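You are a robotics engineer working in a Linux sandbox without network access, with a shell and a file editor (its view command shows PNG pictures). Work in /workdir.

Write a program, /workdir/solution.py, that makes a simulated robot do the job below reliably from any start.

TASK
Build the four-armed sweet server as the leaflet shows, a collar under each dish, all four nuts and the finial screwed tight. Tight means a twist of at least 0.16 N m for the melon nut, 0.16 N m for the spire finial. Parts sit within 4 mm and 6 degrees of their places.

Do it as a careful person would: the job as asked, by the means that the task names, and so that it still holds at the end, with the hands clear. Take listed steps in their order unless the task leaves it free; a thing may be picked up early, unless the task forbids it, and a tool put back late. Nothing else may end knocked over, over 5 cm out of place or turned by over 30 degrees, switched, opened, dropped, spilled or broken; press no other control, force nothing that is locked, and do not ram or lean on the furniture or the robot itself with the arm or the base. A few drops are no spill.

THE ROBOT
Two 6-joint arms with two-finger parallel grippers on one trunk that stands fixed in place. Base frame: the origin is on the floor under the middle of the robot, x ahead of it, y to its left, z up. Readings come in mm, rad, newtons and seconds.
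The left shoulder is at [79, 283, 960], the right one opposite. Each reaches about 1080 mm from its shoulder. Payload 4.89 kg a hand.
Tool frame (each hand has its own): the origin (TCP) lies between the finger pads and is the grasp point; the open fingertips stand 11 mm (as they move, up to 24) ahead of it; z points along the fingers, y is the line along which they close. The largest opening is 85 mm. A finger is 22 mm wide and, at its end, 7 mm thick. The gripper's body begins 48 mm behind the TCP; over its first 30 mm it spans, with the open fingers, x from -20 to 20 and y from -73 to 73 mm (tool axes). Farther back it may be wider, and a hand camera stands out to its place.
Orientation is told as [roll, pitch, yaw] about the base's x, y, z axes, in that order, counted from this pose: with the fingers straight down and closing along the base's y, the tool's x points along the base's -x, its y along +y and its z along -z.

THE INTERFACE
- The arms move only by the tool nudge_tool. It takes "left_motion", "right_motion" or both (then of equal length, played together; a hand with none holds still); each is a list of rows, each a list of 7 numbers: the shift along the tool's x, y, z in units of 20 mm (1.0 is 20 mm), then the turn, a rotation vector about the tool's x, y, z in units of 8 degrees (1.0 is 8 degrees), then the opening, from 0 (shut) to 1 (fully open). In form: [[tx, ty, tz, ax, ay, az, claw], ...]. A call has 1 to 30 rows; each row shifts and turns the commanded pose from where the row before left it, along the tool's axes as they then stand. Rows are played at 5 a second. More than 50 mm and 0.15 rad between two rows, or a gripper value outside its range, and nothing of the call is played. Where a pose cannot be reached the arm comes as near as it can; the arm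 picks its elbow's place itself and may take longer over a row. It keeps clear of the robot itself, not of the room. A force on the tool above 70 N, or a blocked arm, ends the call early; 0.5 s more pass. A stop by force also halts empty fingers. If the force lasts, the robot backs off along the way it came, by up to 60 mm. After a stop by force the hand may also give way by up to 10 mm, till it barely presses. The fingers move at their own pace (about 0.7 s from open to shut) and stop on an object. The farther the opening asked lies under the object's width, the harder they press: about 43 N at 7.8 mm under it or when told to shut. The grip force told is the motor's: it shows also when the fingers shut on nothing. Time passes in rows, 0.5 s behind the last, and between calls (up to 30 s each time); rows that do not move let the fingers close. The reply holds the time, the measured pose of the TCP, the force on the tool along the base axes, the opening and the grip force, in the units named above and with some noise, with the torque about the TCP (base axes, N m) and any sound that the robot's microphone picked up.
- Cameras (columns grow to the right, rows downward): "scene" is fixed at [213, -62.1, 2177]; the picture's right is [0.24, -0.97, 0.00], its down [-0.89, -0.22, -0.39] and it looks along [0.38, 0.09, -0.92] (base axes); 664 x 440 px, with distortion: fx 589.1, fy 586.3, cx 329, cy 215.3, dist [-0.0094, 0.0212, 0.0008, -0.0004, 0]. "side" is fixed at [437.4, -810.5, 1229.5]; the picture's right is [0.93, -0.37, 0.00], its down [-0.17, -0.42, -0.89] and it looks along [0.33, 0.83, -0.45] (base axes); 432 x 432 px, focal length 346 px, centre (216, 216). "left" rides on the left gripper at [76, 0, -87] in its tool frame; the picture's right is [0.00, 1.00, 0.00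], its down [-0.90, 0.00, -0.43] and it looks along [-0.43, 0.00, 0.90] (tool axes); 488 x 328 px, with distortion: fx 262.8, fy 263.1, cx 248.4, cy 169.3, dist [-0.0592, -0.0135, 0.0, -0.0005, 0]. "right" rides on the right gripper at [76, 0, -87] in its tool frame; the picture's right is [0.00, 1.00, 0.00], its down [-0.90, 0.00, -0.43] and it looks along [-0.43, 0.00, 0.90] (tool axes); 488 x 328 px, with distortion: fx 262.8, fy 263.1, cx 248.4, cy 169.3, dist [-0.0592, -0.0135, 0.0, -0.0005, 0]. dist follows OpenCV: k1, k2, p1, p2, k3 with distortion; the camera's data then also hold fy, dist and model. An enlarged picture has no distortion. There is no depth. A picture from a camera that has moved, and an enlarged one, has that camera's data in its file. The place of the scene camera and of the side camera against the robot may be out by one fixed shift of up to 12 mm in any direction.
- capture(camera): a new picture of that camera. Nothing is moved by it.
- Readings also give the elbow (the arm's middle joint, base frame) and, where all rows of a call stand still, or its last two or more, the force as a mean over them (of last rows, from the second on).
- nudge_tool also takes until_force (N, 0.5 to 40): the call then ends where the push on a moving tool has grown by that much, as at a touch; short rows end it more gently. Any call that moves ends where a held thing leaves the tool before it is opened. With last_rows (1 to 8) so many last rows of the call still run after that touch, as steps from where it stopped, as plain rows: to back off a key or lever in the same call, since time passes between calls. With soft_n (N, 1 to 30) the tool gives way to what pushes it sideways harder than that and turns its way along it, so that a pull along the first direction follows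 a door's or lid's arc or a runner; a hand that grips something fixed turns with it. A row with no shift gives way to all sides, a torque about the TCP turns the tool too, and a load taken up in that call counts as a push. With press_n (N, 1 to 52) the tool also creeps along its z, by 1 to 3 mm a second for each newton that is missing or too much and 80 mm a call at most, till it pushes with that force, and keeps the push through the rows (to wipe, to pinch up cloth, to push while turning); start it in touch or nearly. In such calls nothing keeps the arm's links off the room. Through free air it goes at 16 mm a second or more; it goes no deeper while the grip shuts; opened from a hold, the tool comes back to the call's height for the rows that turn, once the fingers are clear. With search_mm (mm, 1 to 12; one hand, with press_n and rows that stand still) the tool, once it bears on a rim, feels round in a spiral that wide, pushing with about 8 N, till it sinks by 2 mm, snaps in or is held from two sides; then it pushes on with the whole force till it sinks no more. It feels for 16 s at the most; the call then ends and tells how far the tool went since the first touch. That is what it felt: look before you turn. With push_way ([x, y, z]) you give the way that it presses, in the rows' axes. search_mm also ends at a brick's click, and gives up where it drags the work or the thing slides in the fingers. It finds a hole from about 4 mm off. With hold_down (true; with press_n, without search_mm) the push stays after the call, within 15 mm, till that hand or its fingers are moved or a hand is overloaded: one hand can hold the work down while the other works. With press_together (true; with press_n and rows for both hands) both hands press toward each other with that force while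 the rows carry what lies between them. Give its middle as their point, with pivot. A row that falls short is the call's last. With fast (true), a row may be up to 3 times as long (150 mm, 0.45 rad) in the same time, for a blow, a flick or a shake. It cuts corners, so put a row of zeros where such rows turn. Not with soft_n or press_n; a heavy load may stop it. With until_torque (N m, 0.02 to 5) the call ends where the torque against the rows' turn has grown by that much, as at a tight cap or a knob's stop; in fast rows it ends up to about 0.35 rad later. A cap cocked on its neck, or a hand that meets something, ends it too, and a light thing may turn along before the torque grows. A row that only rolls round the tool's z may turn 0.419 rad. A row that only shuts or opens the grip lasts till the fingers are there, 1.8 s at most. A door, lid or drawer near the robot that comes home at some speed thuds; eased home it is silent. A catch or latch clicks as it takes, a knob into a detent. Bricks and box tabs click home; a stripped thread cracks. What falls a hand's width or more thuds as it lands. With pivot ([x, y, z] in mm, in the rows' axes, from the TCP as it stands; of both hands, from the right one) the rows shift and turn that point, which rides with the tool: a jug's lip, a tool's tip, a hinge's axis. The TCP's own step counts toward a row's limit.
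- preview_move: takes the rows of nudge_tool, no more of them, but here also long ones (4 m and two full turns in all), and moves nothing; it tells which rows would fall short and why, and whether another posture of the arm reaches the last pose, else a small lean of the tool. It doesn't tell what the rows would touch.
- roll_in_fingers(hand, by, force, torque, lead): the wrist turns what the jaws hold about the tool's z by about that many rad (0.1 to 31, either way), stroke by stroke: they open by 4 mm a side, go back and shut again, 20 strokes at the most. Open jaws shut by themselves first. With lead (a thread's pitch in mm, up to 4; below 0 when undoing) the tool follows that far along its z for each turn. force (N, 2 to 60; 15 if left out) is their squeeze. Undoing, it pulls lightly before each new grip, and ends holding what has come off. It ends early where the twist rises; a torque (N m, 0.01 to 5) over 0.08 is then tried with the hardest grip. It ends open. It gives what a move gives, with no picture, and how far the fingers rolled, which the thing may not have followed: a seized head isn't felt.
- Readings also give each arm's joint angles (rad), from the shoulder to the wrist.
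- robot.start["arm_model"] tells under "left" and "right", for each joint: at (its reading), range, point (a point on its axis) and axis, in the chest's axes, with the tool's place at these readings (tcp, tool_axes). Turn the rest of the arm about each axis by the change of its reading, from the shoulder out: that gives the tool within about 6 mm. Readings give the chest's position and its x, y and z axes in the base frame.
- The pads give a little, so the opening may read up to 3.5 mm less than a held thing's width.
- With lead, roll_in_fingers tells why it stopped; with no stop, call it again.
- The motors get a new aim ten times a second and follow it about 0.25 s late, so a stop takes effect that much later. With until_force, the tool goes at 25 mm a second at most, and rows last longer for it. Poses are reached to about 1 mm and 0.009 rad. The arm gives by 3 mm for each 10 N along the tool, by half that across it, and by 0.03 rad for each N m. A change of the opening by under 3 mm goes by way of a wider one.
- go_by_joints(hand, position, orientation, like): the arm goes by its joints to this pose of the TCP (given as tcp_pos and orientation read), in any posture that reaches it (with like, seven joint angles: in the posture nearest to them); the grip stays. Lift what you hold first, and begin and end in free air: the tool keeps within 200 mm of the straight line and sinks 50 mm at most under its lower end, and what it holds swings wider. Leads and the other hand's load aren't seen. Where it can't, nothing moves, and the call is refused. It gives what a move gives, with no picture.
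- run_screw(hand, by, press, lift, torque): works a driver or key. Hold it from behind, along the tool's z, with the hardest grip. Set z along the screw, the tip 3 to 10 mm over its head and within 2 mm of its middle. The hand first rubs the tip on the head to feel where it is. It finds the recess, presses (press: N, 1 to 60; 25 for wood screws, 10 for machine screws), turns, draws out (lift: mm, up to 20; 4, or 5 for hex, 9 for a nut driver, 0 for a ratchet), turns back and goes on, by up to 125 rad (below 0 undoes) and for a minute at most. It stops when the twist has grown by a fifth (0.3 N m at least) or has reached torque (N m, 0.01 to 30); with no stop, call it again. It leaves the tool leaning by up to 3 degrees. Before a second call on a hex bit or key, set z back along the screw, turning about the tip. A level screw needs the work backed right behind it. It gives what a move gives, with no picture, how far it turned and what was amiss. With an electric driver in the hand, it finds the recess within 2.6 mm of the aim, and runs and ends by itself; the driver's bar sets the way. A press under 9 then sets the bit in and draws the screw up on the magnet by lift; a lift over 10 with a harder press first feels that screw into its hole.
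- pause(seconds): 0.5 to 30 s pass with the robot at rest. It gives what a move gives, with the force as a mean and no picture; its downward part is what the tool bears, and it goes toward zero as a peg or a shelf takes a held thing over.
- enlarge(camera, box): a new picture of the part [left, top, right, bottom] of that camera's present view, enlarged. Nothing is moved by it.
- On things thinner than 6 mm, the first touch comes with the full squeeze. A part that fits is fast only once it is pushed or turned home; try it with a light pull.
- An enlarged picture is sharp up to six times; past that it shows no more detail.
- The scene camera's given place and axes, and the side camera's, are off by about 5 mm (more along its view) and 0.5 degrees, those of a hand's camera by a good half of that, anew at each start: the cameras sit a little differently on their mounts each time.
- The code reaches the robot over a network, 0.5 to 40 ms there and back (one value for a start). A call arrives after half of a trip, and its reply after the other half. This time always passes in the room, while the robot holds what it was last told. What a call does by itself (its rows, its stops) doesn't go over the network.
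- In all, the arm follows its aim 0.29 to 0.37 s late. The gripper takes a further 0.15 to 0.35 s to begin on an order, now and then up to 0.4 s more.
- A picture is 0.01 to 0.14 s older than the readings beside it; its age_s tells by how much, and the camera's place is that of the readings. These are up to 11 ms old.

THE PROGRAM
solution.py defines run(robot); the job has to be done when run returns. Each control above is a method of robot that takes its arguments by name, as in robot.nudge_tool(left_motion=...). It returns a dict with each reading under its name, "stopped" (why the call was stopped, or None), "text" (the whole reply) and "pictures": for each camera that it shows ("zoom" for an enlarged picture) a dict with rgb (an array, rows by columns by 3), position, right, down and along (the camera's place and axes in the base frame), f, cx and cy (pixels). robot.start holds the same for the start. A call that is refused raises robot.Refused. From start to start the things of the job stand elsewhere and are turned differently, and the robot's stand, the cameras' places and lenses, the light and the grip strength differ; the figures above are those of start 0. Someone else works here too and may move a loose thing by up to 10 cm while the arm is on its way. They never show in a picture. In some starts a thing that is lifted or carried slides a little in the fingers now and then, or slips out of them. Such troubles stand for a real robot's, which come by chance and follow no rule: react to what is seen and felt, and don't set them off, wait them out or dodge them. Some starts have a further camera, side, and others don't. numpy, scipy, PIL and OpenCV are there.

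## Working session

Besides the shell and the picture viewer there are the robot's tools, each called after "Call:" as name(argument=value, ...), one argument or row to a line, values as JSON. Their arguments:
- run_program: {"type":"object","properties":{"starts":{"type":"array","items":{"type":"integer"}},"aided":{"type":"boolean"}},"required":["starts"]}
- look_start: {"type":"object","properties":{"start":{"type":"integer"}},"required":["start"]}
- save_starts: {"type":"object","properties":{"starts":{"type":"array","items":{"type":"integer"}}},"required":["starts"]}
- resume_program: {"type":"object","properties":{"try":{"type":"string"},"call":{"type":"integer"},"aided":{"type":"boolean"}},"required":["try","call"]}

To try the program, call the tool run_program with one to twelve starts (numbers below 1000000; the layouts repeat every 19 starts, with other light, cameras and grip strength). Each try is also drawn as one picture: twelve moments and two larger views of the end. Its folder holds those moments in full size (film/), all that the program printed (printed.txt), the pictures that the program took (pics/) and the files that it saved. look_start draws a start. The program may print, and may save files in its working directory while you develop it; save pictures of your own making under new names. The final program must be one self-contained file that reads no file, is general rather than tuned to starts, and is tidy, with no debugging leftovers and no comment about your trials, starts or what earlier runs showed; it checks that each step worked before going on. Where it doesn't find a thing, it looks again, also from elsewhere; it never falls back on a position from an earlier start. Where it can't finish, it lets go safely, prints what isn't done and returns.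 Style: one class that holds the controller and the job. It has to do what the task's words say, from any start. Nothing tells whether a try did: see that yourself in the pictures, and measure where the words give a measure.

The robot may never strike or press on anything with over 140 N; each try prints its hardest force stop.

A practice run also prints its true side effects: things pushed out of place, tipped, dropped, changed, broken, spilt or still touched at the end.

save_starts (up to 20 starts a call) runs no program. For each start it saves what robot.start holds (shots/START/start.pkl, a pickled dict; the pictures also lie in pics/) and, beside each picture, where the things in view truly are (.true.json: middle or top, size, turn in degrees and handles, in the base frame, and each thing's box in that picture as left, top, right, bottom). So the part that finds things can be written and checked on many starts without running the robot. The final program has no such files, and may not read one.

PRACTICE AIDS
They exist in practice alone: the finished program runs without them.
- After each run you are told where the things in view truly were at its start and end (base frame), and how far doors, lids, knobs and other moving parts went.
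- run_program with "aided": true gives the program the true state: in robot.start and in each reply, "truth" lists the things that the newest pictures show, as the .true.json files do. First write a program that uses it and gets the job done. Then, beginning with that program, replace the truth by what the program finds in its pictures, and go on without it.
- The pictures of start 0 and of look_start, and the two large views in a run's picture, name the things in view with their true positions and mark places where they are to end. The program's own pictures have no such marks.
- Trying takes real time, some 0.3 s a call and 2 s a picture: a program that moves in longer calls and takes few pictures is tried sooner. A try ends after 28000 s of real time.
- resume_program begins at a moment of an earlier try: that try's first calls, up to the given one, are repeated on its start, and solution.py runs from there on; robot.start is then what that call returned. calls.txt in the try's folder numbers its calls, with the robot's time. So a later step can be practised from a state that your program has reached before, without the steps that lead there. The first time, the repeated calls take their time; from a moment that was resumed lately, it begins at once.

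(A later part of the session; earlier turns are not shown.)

View /workdir/pics/m.jpg

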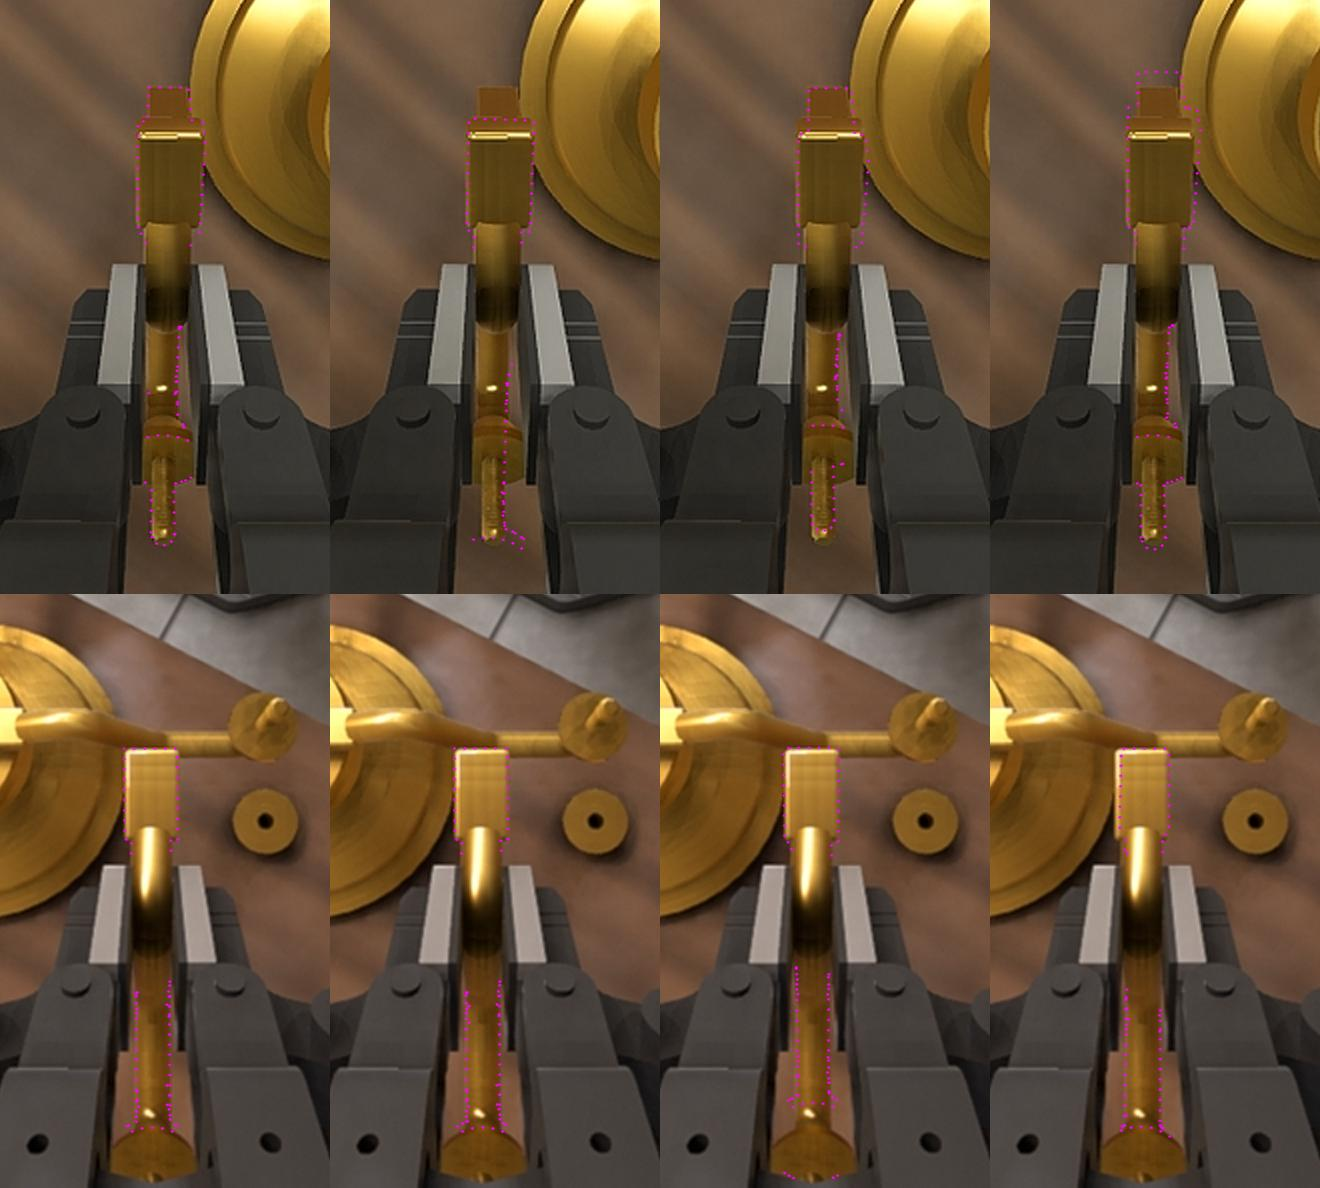

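```bash
cd /workdir && ls && wc -l src/*.py server.py && cat solution.py && cat dev.py
```

```text
__pycache__
build.py
cal0.npy
cal1.npy
cal1.py
dbg.py
dev.py
ed.py
find_all.sh
grid.py
kin.py
maps.py
mont.py
pics
runs
safe_v1.py
server.py
shots
solution.py
src
start0
t_dim.py
t_dry.py
t_fg.py
t_find.py
t_geo.py
t_lay.py
t_mos.py
t_mos2.py
t_plan.py
t_rack.py
t_show.py
t_st.py
truth.py
vis0.py
xlib.py
   263 src/a_geometry.py
   200 src/b_vision.py
   133 src/c_survey.py
   181 src/d_arms.py
   923 src/e_builder.py
  1700 server.py
  3400 total
import sys; sys.path.insert(0,'/workdir')
from dev import *
def run(robot):
    b=begin(robot)
    b.run()
    print('wall',round(time.time()-G.t0))
"""development wrapper: logs, overlays, checkpoints"""
import sys,os,pickle,time,traceback
sys.path.insert(0,'/workdir')
import server
from server import *
from dbg import overlay,sheet
from PIL import Image
np.set_printoptions(precision=2,suppress=True,linewidth=200)
LOG=open('log.txt','a',buffering=1)
def log(*a): print(*a,file=LOG)
server.print=lambda *a:(a[0][0].isupper() and print(f'#{G.tap.n}',*[str(x)[:170] for x in a]),log('!!',*a))
class Tap:
    def __init__(s,robot,n=0): s.r=robot;s.n=n;s.start=robot.start;s.Refused=robot.Refused;s.verbose=False;s.t=0
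    def __getattr__(s,name):
        f=getattr(s.r,name)
        def g(**k):
            s.n+=1;r=f(**k);s.t=r.get('t',s.t)
            h=k.get('hand') or ('left' if 'left_motion' in k else 'right')
            if name not in('enlarge','capture'):
                who=[];fr=sys._getframe(1)
                while fr and len(who)<3:
                    if fr.f_code.co_name not in('call','slide','go','w','<lambda>'): who.append(fr.f_code.co_name)
                    fr=fr.f_back
                extra=[l for l in r['text'].split('\n') if l.strip() and 'joints allow' not in l and not l.startswith(('left_','right_','chest','t:')) and not (r['stopped'] and r['stopped'] in l)]
                line=f'  #{s.n} {name[:4]} {h[0]} t{r["t"]:.0f} w{time.time()-G.t0:.0f} {np.array(r[h+"_tcp_pos"])} F{np.array(r[h+"_ft_force"])} g{r[h+"_finger_gap"]} {"<".join(who[:2])} '+(r['stopped'] or '').replace('the force on the tool changed by as much as was asked','TOUCH').split(';')[0][:150]+(' '+str(extra)[:400] if extra else '')
                log(line)
                if s.verbose: print(line)
            return r
        return g
G=Record(tap=None,k=0,quiet=False)
_fit=server.fit
def fit_logged(views,body,pose,spread,*a,**k):
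    out=_fit(views,body,pose,spread,*a,**k)
    if hasattr(views[0],'hand'):
        who=sys._getframe(1).f_code.co_name;who=sys._getframe(2).f_code.co_name if who.startswith('<') else who
        name=next((n for n,b in SHAPES.items() if b.pieces[0] is body.pieces[0]),'pin')
        ab=np.array(k.get('about',a[2] if len(a)>2 else (0,0,0)),float);G.k+=1
        d=carried(out[0],ab)-carried(pose,ab)
        log(f'  fit{G.k} #{G.tap.n} {who} {name} {out[1]:.2f} d',d,'w',np.degrees(turn_of(out[0]@inv(pose))).round(1))
        for j,v in enumerate(views):
            w=changed(v,rgb=(v.rgb*np.where(v.hidden[...,None]>0,np.array([.7,.7,1]),1)).astype(np.uint8))
            Image.fromarray(overlay(w,[(body,out[0])],f'{G.k} {who} {name} {out[1]:.2f}')).save(f'fit{G.k:03d}{"abc"[j]}.jpg',quality=88)
        pickle.dump(([changed(v,tones=None,rgb=cv2.imencode('.png',v.rgb)[1],hidden=cv2.imencode('.png',v.hidden)[1]) for v in views],name,changed(body,tree=None) if name=='pin' or body is not SHAPES[name] else None,pose,spread,a,k,out),open(f'fit{G.k:03d}.pkl','wb'))
    return out
server.fit=fit_logged
def save(b,tag,quiet=False):
    d={k:v for k,v in vars(b).items() if k not in('robot',)}
    d['readings']={k:v for k,v in d['readings'].items() if k!='pictures'}
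    d['lenses']={k:changed(v,tones=None,rgb=np.zeros(v.rgb.shape,bool)[...,:0],hidden=None) for k,v in d['lenses'].items()}
    pickle.dump(d,open(f'state_{b.robot.n}.pkl','wb'));l=f'== {tag} call {b.robot.n} t {b.robot.t:.0f} wall {time.time()-G.t0:.0f}';log(l);quiet or print(l)
def begin(robot,state=None,cls=None):
    G.t0=time.time();cls=cls or Builder
    if state is None:
        G.tap=Tap(robot);return cls(G.tap)
    G.tap=Tap(robot,int(state.split('_')[-1][:-4]));b=cls.__new__(cls)
    vars(b).update(pickle.load(open('/workdir/runs/'+state,'rb')));b.robot=G.tap
    vars(b).setdefault('calibrated',set(SIDES))
    return b
_record=Builder.record
def record_logged(s,plan):
    _record(s,plan);log(f'** {plan.part.kind} on {plan.goal.post} {plan.hand} #{s.robot.n} wall {time.time()-G.t0:.0f}')
Builder.record=record_logged
_act=Builder.act
def act_logged(s):
    save(s,'act',quiet=True)
    try: _act(s)
    except RuntimeError: log(''.join(traceback.format_exc().split('\n')[i].strip().split(', in ')[-1]+'>' for i in range(3,len(traceback.format_exc().split('\n'))-2) if 'File' in traceback.format_exc().split('\n')[i]));raise
Builder.act=act_logged
```

```bash
cd /workdir && cat src/e_builder.py | head -520
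```

```text
# ---------------------------------------------------------------- the controller and the job

NOMINAL_TABLE = 740.0
OPENING = 9.0       # how much wider than a part the fingers open
HOVER = 60.0        # how far a hand stands back from its grip to look
LIFT = 28.0         # how far a part is lifted straight up before it is carried
GOOD_FIT = 0.52     # the share of a part's edges that has to be seen
PATIENCE = 30       # so many actions may pass with no part mounted; a setback counts as three
TWIST = 0.21        # N m, with a margin over the 0.16 that counts as tight
PITCH = 1.0         # of the threads
THREAD = 6.1        # how far above its seat a nut's thread takes
STROKE = 2.8        # how far the wrist turns either way from its middle when screwing
# Where a hand stands to see one part from many sides: yaw and lean in degrees, then the offset.
CIRCUIT = [(0, 0, (0, 0, 150)), (0, 0, (0, 0, 55)), (0, 25, (55, 0, 70)), (0, -25, (20, 50, 70)),
           (95, 20, (20, -50, 70)), (95, -20, (60, 0, 60)), (150, 0, (0, 0, 70)),
           (-95, 20, (20, 50, 70)), (-95, -20, (0, 0, 120)), (-150, 0, (50, -40, 60))]
NUDGES = [np.zeros(3)] + [1.2 * level(a * 60 * DEG) for a in range(6)]  # where to feel for a pin


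class Builder:
    """A step that goes wrong raises RuntimeError; the job then looks over the table and carries on."""

    def __init__(self, robot):
        self.robot, self.readings = robot, dict(robot.start)
        self.lenses = {name: view_of(robot.start["pictures"][name]) for name in ("scene", *SIDES)}
        self.camera_shifts = {hand: (self.pose(hand) @ CAMERA_MOUNT - self.lenses[hand].pose)[:3, 3] for hand in SIDES}
        self.camera_errors = {hand: np.eye(4) for hand in SIDES}
        self.claws = {hand: 1.0 for hand in SIDES}
        self.table, self.front, self.leaflet = NOMINAL_TABLE, None, np.zeros((0, 3))
        self.loose, self.racks, self.landmarks = [], [], []
        self.stacks, self.tips = {}, {}
        self.site, self.held, self.calibrated = None, None, set()
        self.cleared, self.tried = None, []

    # ------------------------------------------------ moving

    def call(self, control, **arguments):
        reply = getattr(self.robot, control)(**arguments)
        self.readings.update(reply)
        return reply

    def pose(self, hand):
        turn = Rotation.from_euler("xyz", self.readings[hand + "_orientation"]).as_matrix()
        return frame(self.readings[hand + "_tcp_pos"], turn)

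    def force(self, hand):
        return np.array(self.readings[hand + "_ft_force"])

    def gap(self, hand):
        return self.readings[hand + "_finger_gap"]

    def slide(self, hand, poses, stride=48.0, **options):
        """Moves along straight lines through the poses. Gives the reason if it was stopped."""
        rows, last = [], self.pose(hand)
        for pose in poses:
            count = int(max(norm((pose - last)[:3, 3]) / stride, norm(turn_of(inv(last) @ pose)) / 0.148)) + 1
            marks = [between(last, pose, k / count) for k in range(count + 1)]
            for step in (inv(a) @ b for a, b in zip(marks, marks[1:])):
                rows.append(np.r_[step[:3, 3] * TOOL_AXES / 20, turn_of(step) * TOOL_AXES / (8 * DEG),
                                  self.claws[hand]].tolist())
            last = pose
        for first in range(0, len(rows), 30):
            stopped = self.call("nudge_tool", **{hand + "_motion": rows[first:first + 30]}, **options)["stopped"]
            if stopped:
                return stopped
        return None

    def go(self, hand, pose):
        """A short move to a pose. It lands more truly than rows do."""
        stopped = self.call("go_by_joints", hand=hand, position=pose[:3, 3].tolist(),
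                            orientation=Rotation.from_matrix(pose[:3, :3]).as_euler("xyz").tolist(),
                            like=list(self.readings[hand + "_joint angles"]))["stopped"]
        if stopped:
            raise RuntimeError(f"the {hand} arm was stopped: {stopped}")

    def gaps(self, hand, pose, points):
        """The room round each piece of a hand, and round what it holds, at a pose."""
        gaps = room(hand, pose, hand_boxes(max(self.gap(hand), self.claws[hand] * FULL_GAP)), points, self.table)
        if self.holds(hand):
            gaps = np.r_[gaps, load_room(self.held.part.kind, pose @ self.held.grip, points, self.table)]
        return gaps

    def travel(self, hand, goal):
        """Takes a hand, and what it holds, over everything else to a pose; slowly where room is scant."""
        points = self.obstacles()
        path = route(hand, self.pose(hand), goal, lambda pose: self.gaps(hand, pose, points), self.table)
        if path is None:
            raise RuntimeError(f"no clear way for the {hand} hand")
        for tight, steps in groupby(path, lambda step: step[1] < AMPLE):
            poses = [pose for pose, _ in steps]
            stopped = self.slide(hand, poses, **({"until_force": 8} if tight else {}))
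            if stopped or norm(self.force(hand)) > 7:
                raise RuntimeError(f"the {hand} arm was stopped: {stopped or 'it touches something'}")
            self.go(hand, poses[-1])

    def wind(self, hand, angle, stride=0.41, rest=0, **options):
        """Turns the wrist till it stands so far anticlockwise from its middle, and rests for some rows."""
        turn = SIDES[hand] * posture(hand, self.pose(hand)).roll - angle
        count = int(abs(turn) / stride) + 1
        rows = [[0, 0, 0, 0, 0, step / (8 * DEG), self.claws[hand]] for step in [turn / count] * count + [0] * rest]
        return self.call("nudge_tool", **{hand + "_motion": rows}, **options)["stopped"]

    def set_fingers(self, hand, gap):
        self.claws[hand] = min(gap / FULL_GAP, 1.0)
        self.call("nudge_tool", **{hand + "_motion": [[0, 0, 0, 0, 0, 0, self.claws[hand]]]})

    def park(self, hand):
        rest = frame((400, 520 * SIDES[hand], self.table + 280))
        if norm((self.pose(hand) - rest)[:3, 3]) > 20:
            self.travel(hand, rest)

    def make_way_for(self, hand):
        self.park("left" if hand == "right" else "right")

    # ------------------------------------------------ what is where

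    def holds(self, hand):
        return self.held is not None and self.held.hand == hand

    def mounted(self):
        return sum(map(len, self.stacks.values()))

    def things(self, but=()):
        """All that stands on the table or is mounted, without what is held."""
        but = [*but, self.held and self.held.part]
        things = self.loose + self.racks + [part for stack in self.stacks.values() for part in stack]
        return [thing for thing in things if not any(thing is other for other in but)]

    def obstacles(self, but=(), also=()):
        """Points over all things, sorted by y."""
        points = np.vstack([self.leaflet] + [points_of(thing) for thing in self.things(but) + list(also)])
        return points[points[:, 1].argsort()]

    def scene_error(self, place):
        """How far the scene camera is out at a place, going by things that a hand camera saw too."""
        if not self.landmarks:
            return np.zeros(3)
        places, errors = np.array(self.landmarks).swapaxes(0, 1)
        return np.average(errors, 0, 1 / (norm(places[:, :2] - place[:2], axis=1) + 30) ** 3)

    def update(self, part, pose):
        """Takes a hand camera's word for a part's pose, and corrects the scene camera's by it."""
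        if part.sighting is not None:
            self.landmarks.append((part.sighting[:3, 3], (pose - part.sighting)[:3, 3] * (1, 1, 0)))
        part.pose, part.sighting, part.sure = pose, None, True
        for thing in self.loose + self.racks:
            if thing.sighting is not None:
                thing.pose = shifted(thing.sighting, self.scene_error(thing.sighting[:3, 3]))
                thing.pose[2, 3] += self.table - thing.table

    def scene_views(self):
        """The scene camera's whole picture, then enlarged tiles of it where the table is."""
        lens = self.lenses["scene"]
        size = np.array(lens.rgb.shape[1::-1])
        pixels = project(lens, block(range(520, 1200, 20), range(-820, 780, 20), [self.table]))
        tiles = np.unique(pixels[in_picture(lens, pixels, 0)] // (size // 4), axis=0).astype(int)
        boxes = [np.r_[0, 0, size]] + [np.r_[tile, tile + 1] * np.tile(size // 4, 2) for tile in tiles]
        return [view_of(self.robot.enlarge(camera="scene", box=box.tolist())["pictures"]["zoom"]) for box in boxes]

    def lacking(self):
        """How many things of each kind aren't accounted for."""
        return Counter(COUNTS) - Counter(thing.kind for thing in self.things())

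    def map_table(self, top):
        """Finds the table's front edge and the leaflet, which leans back."""
        self.front = front_edge(top, self.table)
        corners = leaflet_outline(top, self.open_table(top, lambda place: 0))
        if corners is not None:
            foot = along_loop(on_plane(top, corners, self.table), corners, 8)[0]
            self.leaflet = np.vstack([foot + (0.4 * z, 0, z) for z in range(0, 330, 10)])

    def open_table(self, top, error):
        """The pixels of an overhead view that show the table, but not the leaflet or a known part."""
        taken = top.hidden.copy()
        for thing in self.things(self.racks):
            taken |= shadow(top, SHAPES[thing.kind].pieces, shifted(thing.pose, -error(thing.pose[:3, 3])))
        if len(self.leaflet):
            paint(taken, project(top, self.leaflet[self.leaflet[:, 2] < self.leaflet[0, 2] + 1]))
        xs = on_plane(top, np.c_[np.zeros(len(taken)), np.arange(len(taken))], self.table)[:, :1]
        return (xs > self.front - 25) & (cv2.dilate(taken, np.ones((7, 7))) == 0)

    def add_things(self, top, error=None):
        """Adds what an overhead view shows of the lacking things. The scene camera's has an error."""
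        for thing in find_things(top, self.table, self.open_table(top, error or np.zeros_like), self.lacking()):
            thing.sighting, thing.table, thing.sure, thing.lost = error and thing.pose, self.table, False, False
            thing.pose = shifted(thing.pose, error(thing.pose[:3, 3])) if error else thing.pose
            (self.racks if thing.kind == "rack" else self.loose).append(thing)

    def survey(self):
        """Finds the loose parts from above. Those that the server hides are taken to be where they were.
        For any that are lacking then, the hands' cameras search the table."""
        top = overhead(self.scene_views(), self.table)
        if self.front is None:
            self.map_table(top)
        known, self.loose, self.cleared = self.loose, [], None
        stuffs, screened = stuff_maps(top), ~self.open_table(top, self.scene_error)

        def still_there(part):
            seen = changed(part, pose=shifted(part.pose, -self.scene_error(part.pose[:3, 3])))
            return (covered(screened, project(top, points_of(seen))).mean() > 0.3
                    or match_at(top, stuffs[part.kind], part.kind, seen.pose, 7).score > 1.25)

        self.loose = [part for part in known if not part.lost and still_there(part)]
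        if self.mounted() == 1:
            self.stacks, self.tips = {}, {}
        self.add_things(top, self.scene_error)
        for hand, x, y in product(SIDES, (560, 780), (430, 130)):
            if self.lacking():
                self.make_way_for(hand)
                self.travel(hand, frame((x, y * SIDES[hand], self.table + 270)))
                view = self.snap(hand, block((x, x + 400), (-900, 900), [self.table]), 0, self.things())
                self.add_things(overhead([view], self.table))
        if self.lacking():
            print("Not found: " + ", ".join(self.lacking()))

    # ------------------------------------------------ looking with a hand camera

    def hide(self, view, hand, pose, focus, but=()):
        """Marks what covers the view of a point: the fingers, what they hold and things in front."""
        pieces = [carried(pose, block(*box.T)) for box in hand_boxes(self.gap(hand))[:8]]
        if self.holds(hand) and not any(self.held.part is part for part in but):
            pieces += [carried(pose @ self.held.grip, piece) for piece in SHAPES[self.held.part.kind].pieces]
        eye = view.pose[:3, 3]
        for thing in self.things(but):
            if norm(thing.pose[:2, 3] - focus[:2]) < 250:
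                own = [carried(thing.pose, piece[::1 + len(piece) // 40]) for piece in SHAPES[thing.kind].pieces]
                pieces += [piece for piece in own if piece[:, 2].max() > focus[2]
                           and 40 < norm(piece.mean(0) - eye) < norm(focus - eye) + 15]
        view.hidden = cv2.dilate(shadow(view, pieces, np.eye(4)), np.ones((5, 5)))

    def sight(self, hand, stand, points, but):
        """The share of the points that a hand's camera would see from a pose."""
        view = changed(self.lenses[hand], pose=stand @ CAMERA_MOUNT)
        self.hide(view, hand, stand, points.mean(0), but)
        return shown(view, points, 20)

    def snap(self, hand, points, margin, but=(), focus=None):
        """An enlarged view of these points."""
        lens = changed(self.lenses[hand], pose=self.pose(hand) @ CAMERA_MOUNT)
        size, pixels = np.array(lens.rgb.shape[1::-1]), project(lens, points)
        half = (np.ptp(pixels, axis=0) / 2 + margin * scale_at(lens, points.mean(0))) / size
        half = np.clip(half.max(), 1 / 12, 1 / 2) * size
        middle = np.clip((pixels.min(0) + pixels.max(0)) / 2, half, size - half)
        box = np.round(np.r_[middle - half, middle + half]).astype(int).tolist()
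        view = view_of(self.robot.enlarge(camera=hand, box=box)["pictures"]["zoom"])
        view.hand = shifted(view.pose, self.camera_shifts[hand]) @ inv(CAMERA_MOUNT)
        view.pose = view.hand @ CAMERA_MOUNT @ self.camera_errors[hand]
        self.hide(view, hand, view.hand, points.mean(0) if focus is None else focus, but)
        return view

    def calibrate(self, hand):
        """Finds how a hand's camera sits, and the table's height, from many views of one small part."""
        obstacles, easy = self.obstacles(), frame((700, 330 * SIDES[hand], 0))

        def stands(part):
            top = frame(part.pose[:3, 3] + Z * SHAPES[part.kind].skin[:, 2].max())
            poses = [top @ spun(yaw * DEG) @ frame(turn=Y * lean * DEG) @ frame(offset) for yaw, lean, offset in CIRCUIT]
            return [pose for pose in poses if awkwardness(hand, [pose], FULL_GAP, obstacles, self.table) < 3]

        part = min((part for part in self.loose if part.kind in ("collar", "column", "nut") and upright(part.pose)),
                   key=lambda part: apart(part.pose, easy) / 150 + 2 * (part.kind != "collar") - len(stands(part))
                   + self.doubt(part.pose))
        body, top = SHAPES[part.kind], Z * SHAPES[part.kind].skin[:, 2].max()
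        self.tried.append(part.pose)
        self.make_way_for(hand)
< truncated lines 268-284 >
...  def misses(x):
            offsets = [(project(changed(v, pose=v.pose @ frame(x[:3], x[3:6])), x[6:]) - p) / scale_at(v, x[6:])
                       for v, p in zip(views, pixels)]
            return np.r_[np.ravel(offsets) / 0.2, x[:6] / (3, 3, 3, 0.006, 0.006, 0.006)]

        x = least_squares(misses, np.r_[np.zeros(6), carried(pose, top)], loss="soft_l1", x_scale="jac").x
        self.camera_errors[hand] = self.camera_errors[hand] @ frame(x[:3], x[3:6])
        self.camera_shifts[hand] = self.camera_shifts[hand] + np.mean(shifts, 0)
        foot = x[6:] + np.mean(shifts, 0) - top
        self.table = foot[2]
        self.update(part, frame(foot))
        self.calibrated.add(hand)

    def locate(self, hand, part):
        """Looks at a loose part from nearby and updates its pose. Only from here can a nut be told
        from the finial, and one that stands from one that lies."""
        view = self.snap(hand, points_of(part), 14, [part])

        def attempt(kind, pose, *variants):
            spread = (4, 4, 0.3, 0, 0, 0) if upright(pose) else (4, 4, 1, 0.05, 0.05, 0.1)
            spread = {"arm": (4, 4, 1.5, 0.03, 0.03, 0.1), "base": (4, 4, 0.3, 0, 0, 0.2)}.get(kind, spread)
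            pose, share = fit([view], SHAPES[kind], pose, spread, 12, variants, SHAPES[kind].skin.mean(0))
            return Record(kind=kind, pose=pose, share=share)

        if part.kind in THREADED:
            place = np.r_[middle_of(part)[:2], self.table]
            seen = [attempt(kind, *(shifted(rest, place) for rest in group))
                    for kind in ([part.kind] if part.sure else THREADED) for group in (rests(kind)[:1], rests(kind)[1:])]
        else:
            turns = [part.pose @ spun(a * 10 * DEG) for a in range(1, 9)] * (part.kind == "base")
            seen = [attempt(part.kind, part.pose, *turns)]
        best = max(seen, key=lambda one: one.share + 0.08 * upright(one.pose))
        if best.share < GOOD_FIT or shown(view, points_of(best)) < 0.5:
            part.lost = True
            raise RuntimeError(f"the {part.kind} isn't where it was")
        if upright(best.pose) != upright(part.pose):
            part.sighting = None
        self.update(part, best.pose)
        for other in [other for other in self.loose if other.kind == best.kind and not other.sure][:1]:
            other.kind = part.kind
        part.kind = best.kind

    def look_at(self, part, hands=SIDES):
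        """Brings a hand's camera to where it has a free view of a loose part, and locates that."""
        points, obstacles, options = points_of(part), self.obstacles(), []
        top = frame(np.r_[middle_of(part)[:2], points[:, 2].max()])
        for hand, turn, lean, height in product(hands, ROUND[::2], (0, 22, -22, 44, -44), (HOVER, 2.5 * HOVER)):
            stand = top @ turn @ frame(turn=Y * lean * DEG) @ frame(Z * height)
            cost = awkwardness(hand, [stand], FULL_GAP, obstacles, self.table) + abs(lean) / 20 + height / HOVER
            options += [Record(hand=hand, pose=stand, cost=cost + abs(posture(hand, stand).roll) / 8)] * bool(cost < 20)
        for option in sorted(options, key=lambda option: option.cost):
            if self.sight(option.hand, option.pose, points, [part]) > 0.8:
                self.make_way_for(option.hand)
                self.travel(option.hand, option.pose)
                return self.locate(option.hand, part)
        raise RuntimeError(f"no hand can look at the {part.kind}")

    def measure_grip(self):
        """Finds how the held part sits between the fingers. It may have slid, or swung about the pinch."""
        self.check_grip()
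        held, body = self.held, SHAPES[self.held.part.kind]
        view = self.snap(held.hand, carried(self.pose(held.hand) @ held.grip, body.skin), 8, [held.part])
        view.pose = inv(view.hand) @ view.pose
        pinch_point = Z * (8 - finger_reach(held.width))
        about, sure = carried(inv(held.grip), pinch_point), 0.55 if body.hollow else 0.78

        def attempt(angle, freedom=0.1):
            grip = frame(pinch_point, Y * angle * DEG) @ frame(-pinch_point) @ held.grip
            grip, share = fit([view], body, grip, (3, 1.5, 1.5, 0.05, freedom, 0.05), 5, about=about,
                              reaches=(2.5, 1.6, 1.0, 0.6, 0.5))
            return Record(grip=grip, share=share, merit=share - abs(angle) / 400)

        best = attempt(0, 0.01 if held.part.kind in THREADED else 0.1)
        if best.share < sure:
            best = max([best] + [attempt(angle) for angle in range(-40, 41, 8)], key=lambda one: one.merit)
        swung = norm(turn_of(best.grip @ inv(held.grip))) > 12 * DEG
        slid = norm(carried(best.grip, about) - pinch_point) > 6.5
        if best.share > 0.7 * sure:
            held.grip = best.grip
        if best.share < 0.7 * sure or swung or slid:
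            raise RuntimeError(f"the {held.part.kind} doesn't sit in the fingers as it should")

    def lookouts(self, hand, pose, points, but, count):
        """Poses near this one from which the camera sees the points, from different sides."""
        obstacles, focus, options = self.obstacles(), points.mean(0), []
        for offset in product((-70, -35, 0, 35, 70), (-70, -35, 0, 35, 70), (0, 35)):
            stand = shifted(pose, offset)
            cost = awkwardness(hand, [stand], self.gap(hand), obstacles, self.table)
            if cost < 20 and self.gaps(hand, stand, obstacles).min() > 13:
                ray = (stand @ CAMERA_MOUNT)[:3, 3] - focus
                cost += 20 * (1 - self.sight(hand, stand, points, but)) + norm(ray) / 100 + 60 * max(unit(ray)[2] - 0.93, 0)
                options.append(Record(pose=stand, cost=cost, ray=unit(ray)))
        if not options:
            raise RuntimeError("no place to look from")
        chosen = []
        for _ in range(count):
            chosen.append(min(options, key=lambda option: option.cost + sum(
                15 * max(0.45 - norm(option.ray - other.ray), 0) for other in chosen)))
        return [option.pose for option in reversed(chosen)]

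    def measure_post(self, hand, post, pose, count=2):
        """Measures the topmost part on a post, or the base at an empty socket, from near a pose."""
        part = self.stacks.get(post, self.stacks[ROD])[-1]
        body = SHAPES[part.kind]
        if post not in self.stacks:
            about = carried(SOCKETS[post], Z * PEG_LENGTH)
            points = np.r_[ring(34, HUB_TOP, count=8), ring(6, 0, count=12) + about]
            spread = (3, 3, 0.7, 0.003, 0.003, 0.05)
        else:
            about = carried(inv(part.pose), self.tips[post])
            seat = SEATS[part.kind]
            if part.kind not in ("base", "arm"):
                body = changed(body, pieces=body.pieces + pin(seat[2], about[2]))
            points = np.r_[np.linspace(seat + (about - seat) / 4, about, 8), ring(12, 0, count=8) + seat]
            spread = (3, 3, 1, 0.02, 0.02, 0.02 if part.kind == "arm" else 0)
        points, views = carried(part.pose, points), []
        for stand in self.lookouts(hand, pose, points, [part], count):
            self.travel(hand, stand)
            framed = points_of(part) if body.hollow else points
            views.append(self.snap(hand, framed, 10, [part] + self.stacks.get(post, []), points.mean(0)))
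        pose, share = fit(views[::-1], body, part.pose, spread, 7, about=about, reaches=(2.5, 1.6, 1.0, 0.6, 0.5))
        if share < GOOD_FIT:
            raise RuntimeError(f"the {part.kind} on the server isn't where it was")
        if post in self.stacks:
            self.tips[post] = carried(pose, about)
        part.pose = pose
        return views

    # ------------------------------------------------ planning

    def doubt(self, pose):
        """A cost for a hand pose like those of late attempts that came to nothing."""
        return 2 * sum(apart(pose, other) < 20 and norm(pose[:3, :3] - other[:3, :3]) < 0.6 for other in self.tried)

    def plan(self, part, goals, also=(), start=None, hands=SIDES):
        """The easiest way to take a part to one of the goals, or None. Without goals, just to lift it.

        A goal has poses for the part, the height from which it is lowered, the lean it allows and,
        if it is on the server, its post. start is where the part is supposed to be by then.
        """
        points, start, best = self.obstacles([part], also), part.pose if start is None else start, None

        def easiest(hand, poses, rise, gap):
            costs = [awkwardness(hand, [pose, shifted(pose, Z * rise), pose @ frame(Z * HOVER)], gap, points,
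                                 self.table) + abs(posture(hand, pose).roll) / 8 + self.doubt(pose) for pose in poses]
            return min(zip(costs, range(len(costs))), default=(np.inf, None))

        for grip, hand in product(grips(part.kind, start, self.table), hands):
            suited, gap = [goal for goal in goals if grip.firm or goal.post is None], grip.width + OPENING
            if (best and best.cost < grip.cost + 1) or (goals and not suited):
                continue
            cost, index = easiest(hand, grip.poses, LIFT, gap)
            if cost == np.inf:
                continue
            hold = inv(start) @ grip.poses[index]
            for goal in suited or [None]:
                more, targets = 0, goal and [pose for pose in goal.poses if tilt_of(pose @ hold) < goal.lean]
                if goal:
                    more, index = easiest(hand, [pose @ hold for pose in targets], goal.rise, gap)
                if grip.cost + cost + more < (best.cost if best else np.inf):
                    best = Record(cost=grip.cost + cost + more, part=part, hand=hand, width=grip.width, hold=hold,
                                  goal=goal, target=goal and targets[index])
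        return best

    def goal_on(self, kind, post):
        if post not in self.stacks:
            return Record(poses=[self.stacks[ROD][0].pose @ SOCKETS[post]], rise=PEG_LENGTH + 12, lean=50 * DEG,
                          post=post)
        below = self.stacks[post][-1]
        seat = frame(np.r_[self.tips[post][:2], carried(below.pose, SEATS[below.kind])[2]])
        return Record(poses=[seat @ turn for turn in ROUND], rise=self.tips[post][2] - seat[2, 3] + 12,
                      lean=(3 if kind in THREADED else 50) * DEG, post=post)

    def reach_over(self, places):
        """For each hand, whether it can stand upright over each place."""
        poses = np.array([frame(place) for place in places])
        return np.array([posture(hand, poses).slack > 22 for hand in SIDES])

    def screw_reach(self, site):
        """The places of the screws of a server at a site, and which hand can stand over which."""
        screws = np.array([part.pose[:3, 3] for part in design(site, len(STEPS)) if part.kind in THREADED])
        return screws, self.reach_over(screws + Z * 60)

    def plan_slide(self, base, site, but):
        """The easiest hold for sliding the base to a site, or None. Best the fingers close along the way."""
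        points, way, plans = self.obstacles([base, *but]), unit((site - base.pose)[:3, 3] + 1e-9), []
        for hand, hold in product(SIDES, HUB_HOLDS):
            poses = [pose @ hold for pose in track(base.pose, site)]
            askew = 1 - min(abs(pose[:3, 1] @ way) for pose in poses)
            if askew < 0.6:
                poses += [end @ frame(Z * HOVER) for end in (poses[0], poses[-1])]
                cost = awkwardness(hand, poses, FULL_GAP, points, self.table) / len(poses) + 3 * askew
                plans += [Record(cost=cost, hand=hand, hold=hold)] * bool(cost < np.inf)
        return min(plans, key=lambda plan: plan.cost, default=None)

    def choose_site(self, base):
        """Where to build: the hands must stand upright over every screw, with few parts in the way."""
        others = [part for part in self.loose if part is not base]
        middles = np.array([middle_of(part)[:2] for part in others])
        radii = np.array([norm(points_of(part)[:, :2] - middle, axis=1).max() for part, middle in zip(others, middles)])
        late = np.array([part.kind not in ("arm", "column", "collar") for part in others])
        fixed, options = cKDTree(self.obstacles(self.loose)[:, :2]), []
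        grid = product(np.arange(self.front + 85, 880, 20), np.arange(-320, 320, 20), np.arange(-30, 31, 15) * DEG)
        for site in [base.pose] + [frame((x, y, self.table), base.pose[:3, :3]) @ spun(yaw) for x, y, yaw in grid]:
            screws, reach = self.screw_reach(site)
            way = np.linspace(base.pose[:2, 3], site[:2, 3], 12)
            if reach.any(0).all() and fixed.query(way[3:])[0].min() > 78 and fixed.query(screws[:, :2])[0].min() > 20:
                gaps = norm(middles[:, None] - screws[:, :2], axis=2) - radii[:, None]
                in_the_way = (gaps[:, ROD] < 90) | (gaps[:, STUDS].min(1) < np.where(late, 65, 25))
                in_the_way |= norm(middles[:, None] - way, axis=2).min(1) - radii < 80
                cost = in_the_way.sum() + 0.6 * (~reach).sum() + apart(site, base.pose) / 200
                options.append((cost + norm(turn_of(site @ inv(base.pose))) + 2 * (site is not base.pose), site))
        for _, site in sorted(options, key=lambda option: option[0]):
            if site is base.pose or self.plan_slide(base, site, others):
                return site
        raise RuntimeError("no room to build within reach")

    def server_to_be(self, steps):
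        """The server after so many steps, and the base all along its way if it has yet to be slid."""
        ways = [track(part.pose, self.site) for part in self.loose if part.kind == "base"]
        return design(self.site, steps) + [Record(kind="base", pose=pose) for way in ways for pose in way]

    def free_spots(self, part, rest, hands=SIDES):
        """A few goals on the table for a part that rests that way, clear of all things and of the
        server to be. The best come first: those that one of these hands reaches."""
        ys = self.obstacles()[:, 1]
        spots = block(np.arange(self.front + 30, 930, 12), np.arange(ys.min() + 30, ys.max() - 30, 12), [self.table])
        reach = self.reach_over(spots + Z * 110)
        spots, reach = spots[reach.any(0)], reach[:, reach.any(0)]
        foot = carried(rest, SHAPES[part.kind].skin)
        foot = foot[np.unique(np.round(foot[:, :2] / 8), axis=0, return_index=True)[1]]
        things = distance_from(self.obstacles([part]))
        server = distance_from(np.vstack([points_of(p) for p in self.server_to_be(len(STEPS))]))
        gaps = np.array([np.minimum.reduce([things(feet), server(feet) - 25, feet[..., 0] - self.front]).min(1)
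                         for feet in (spots[:, None] + carried(turn, foot) for turn in ROUND)]).T
        costs = norm(spots - middle_of(part), axis=1) / 200 + 3 * np.exp(-gaps.mean(1) / 15) + ~reach.all(0) / 2
        costs += 5 * ~reach[[hand in hands for hand in SIDES]].any(0)
```

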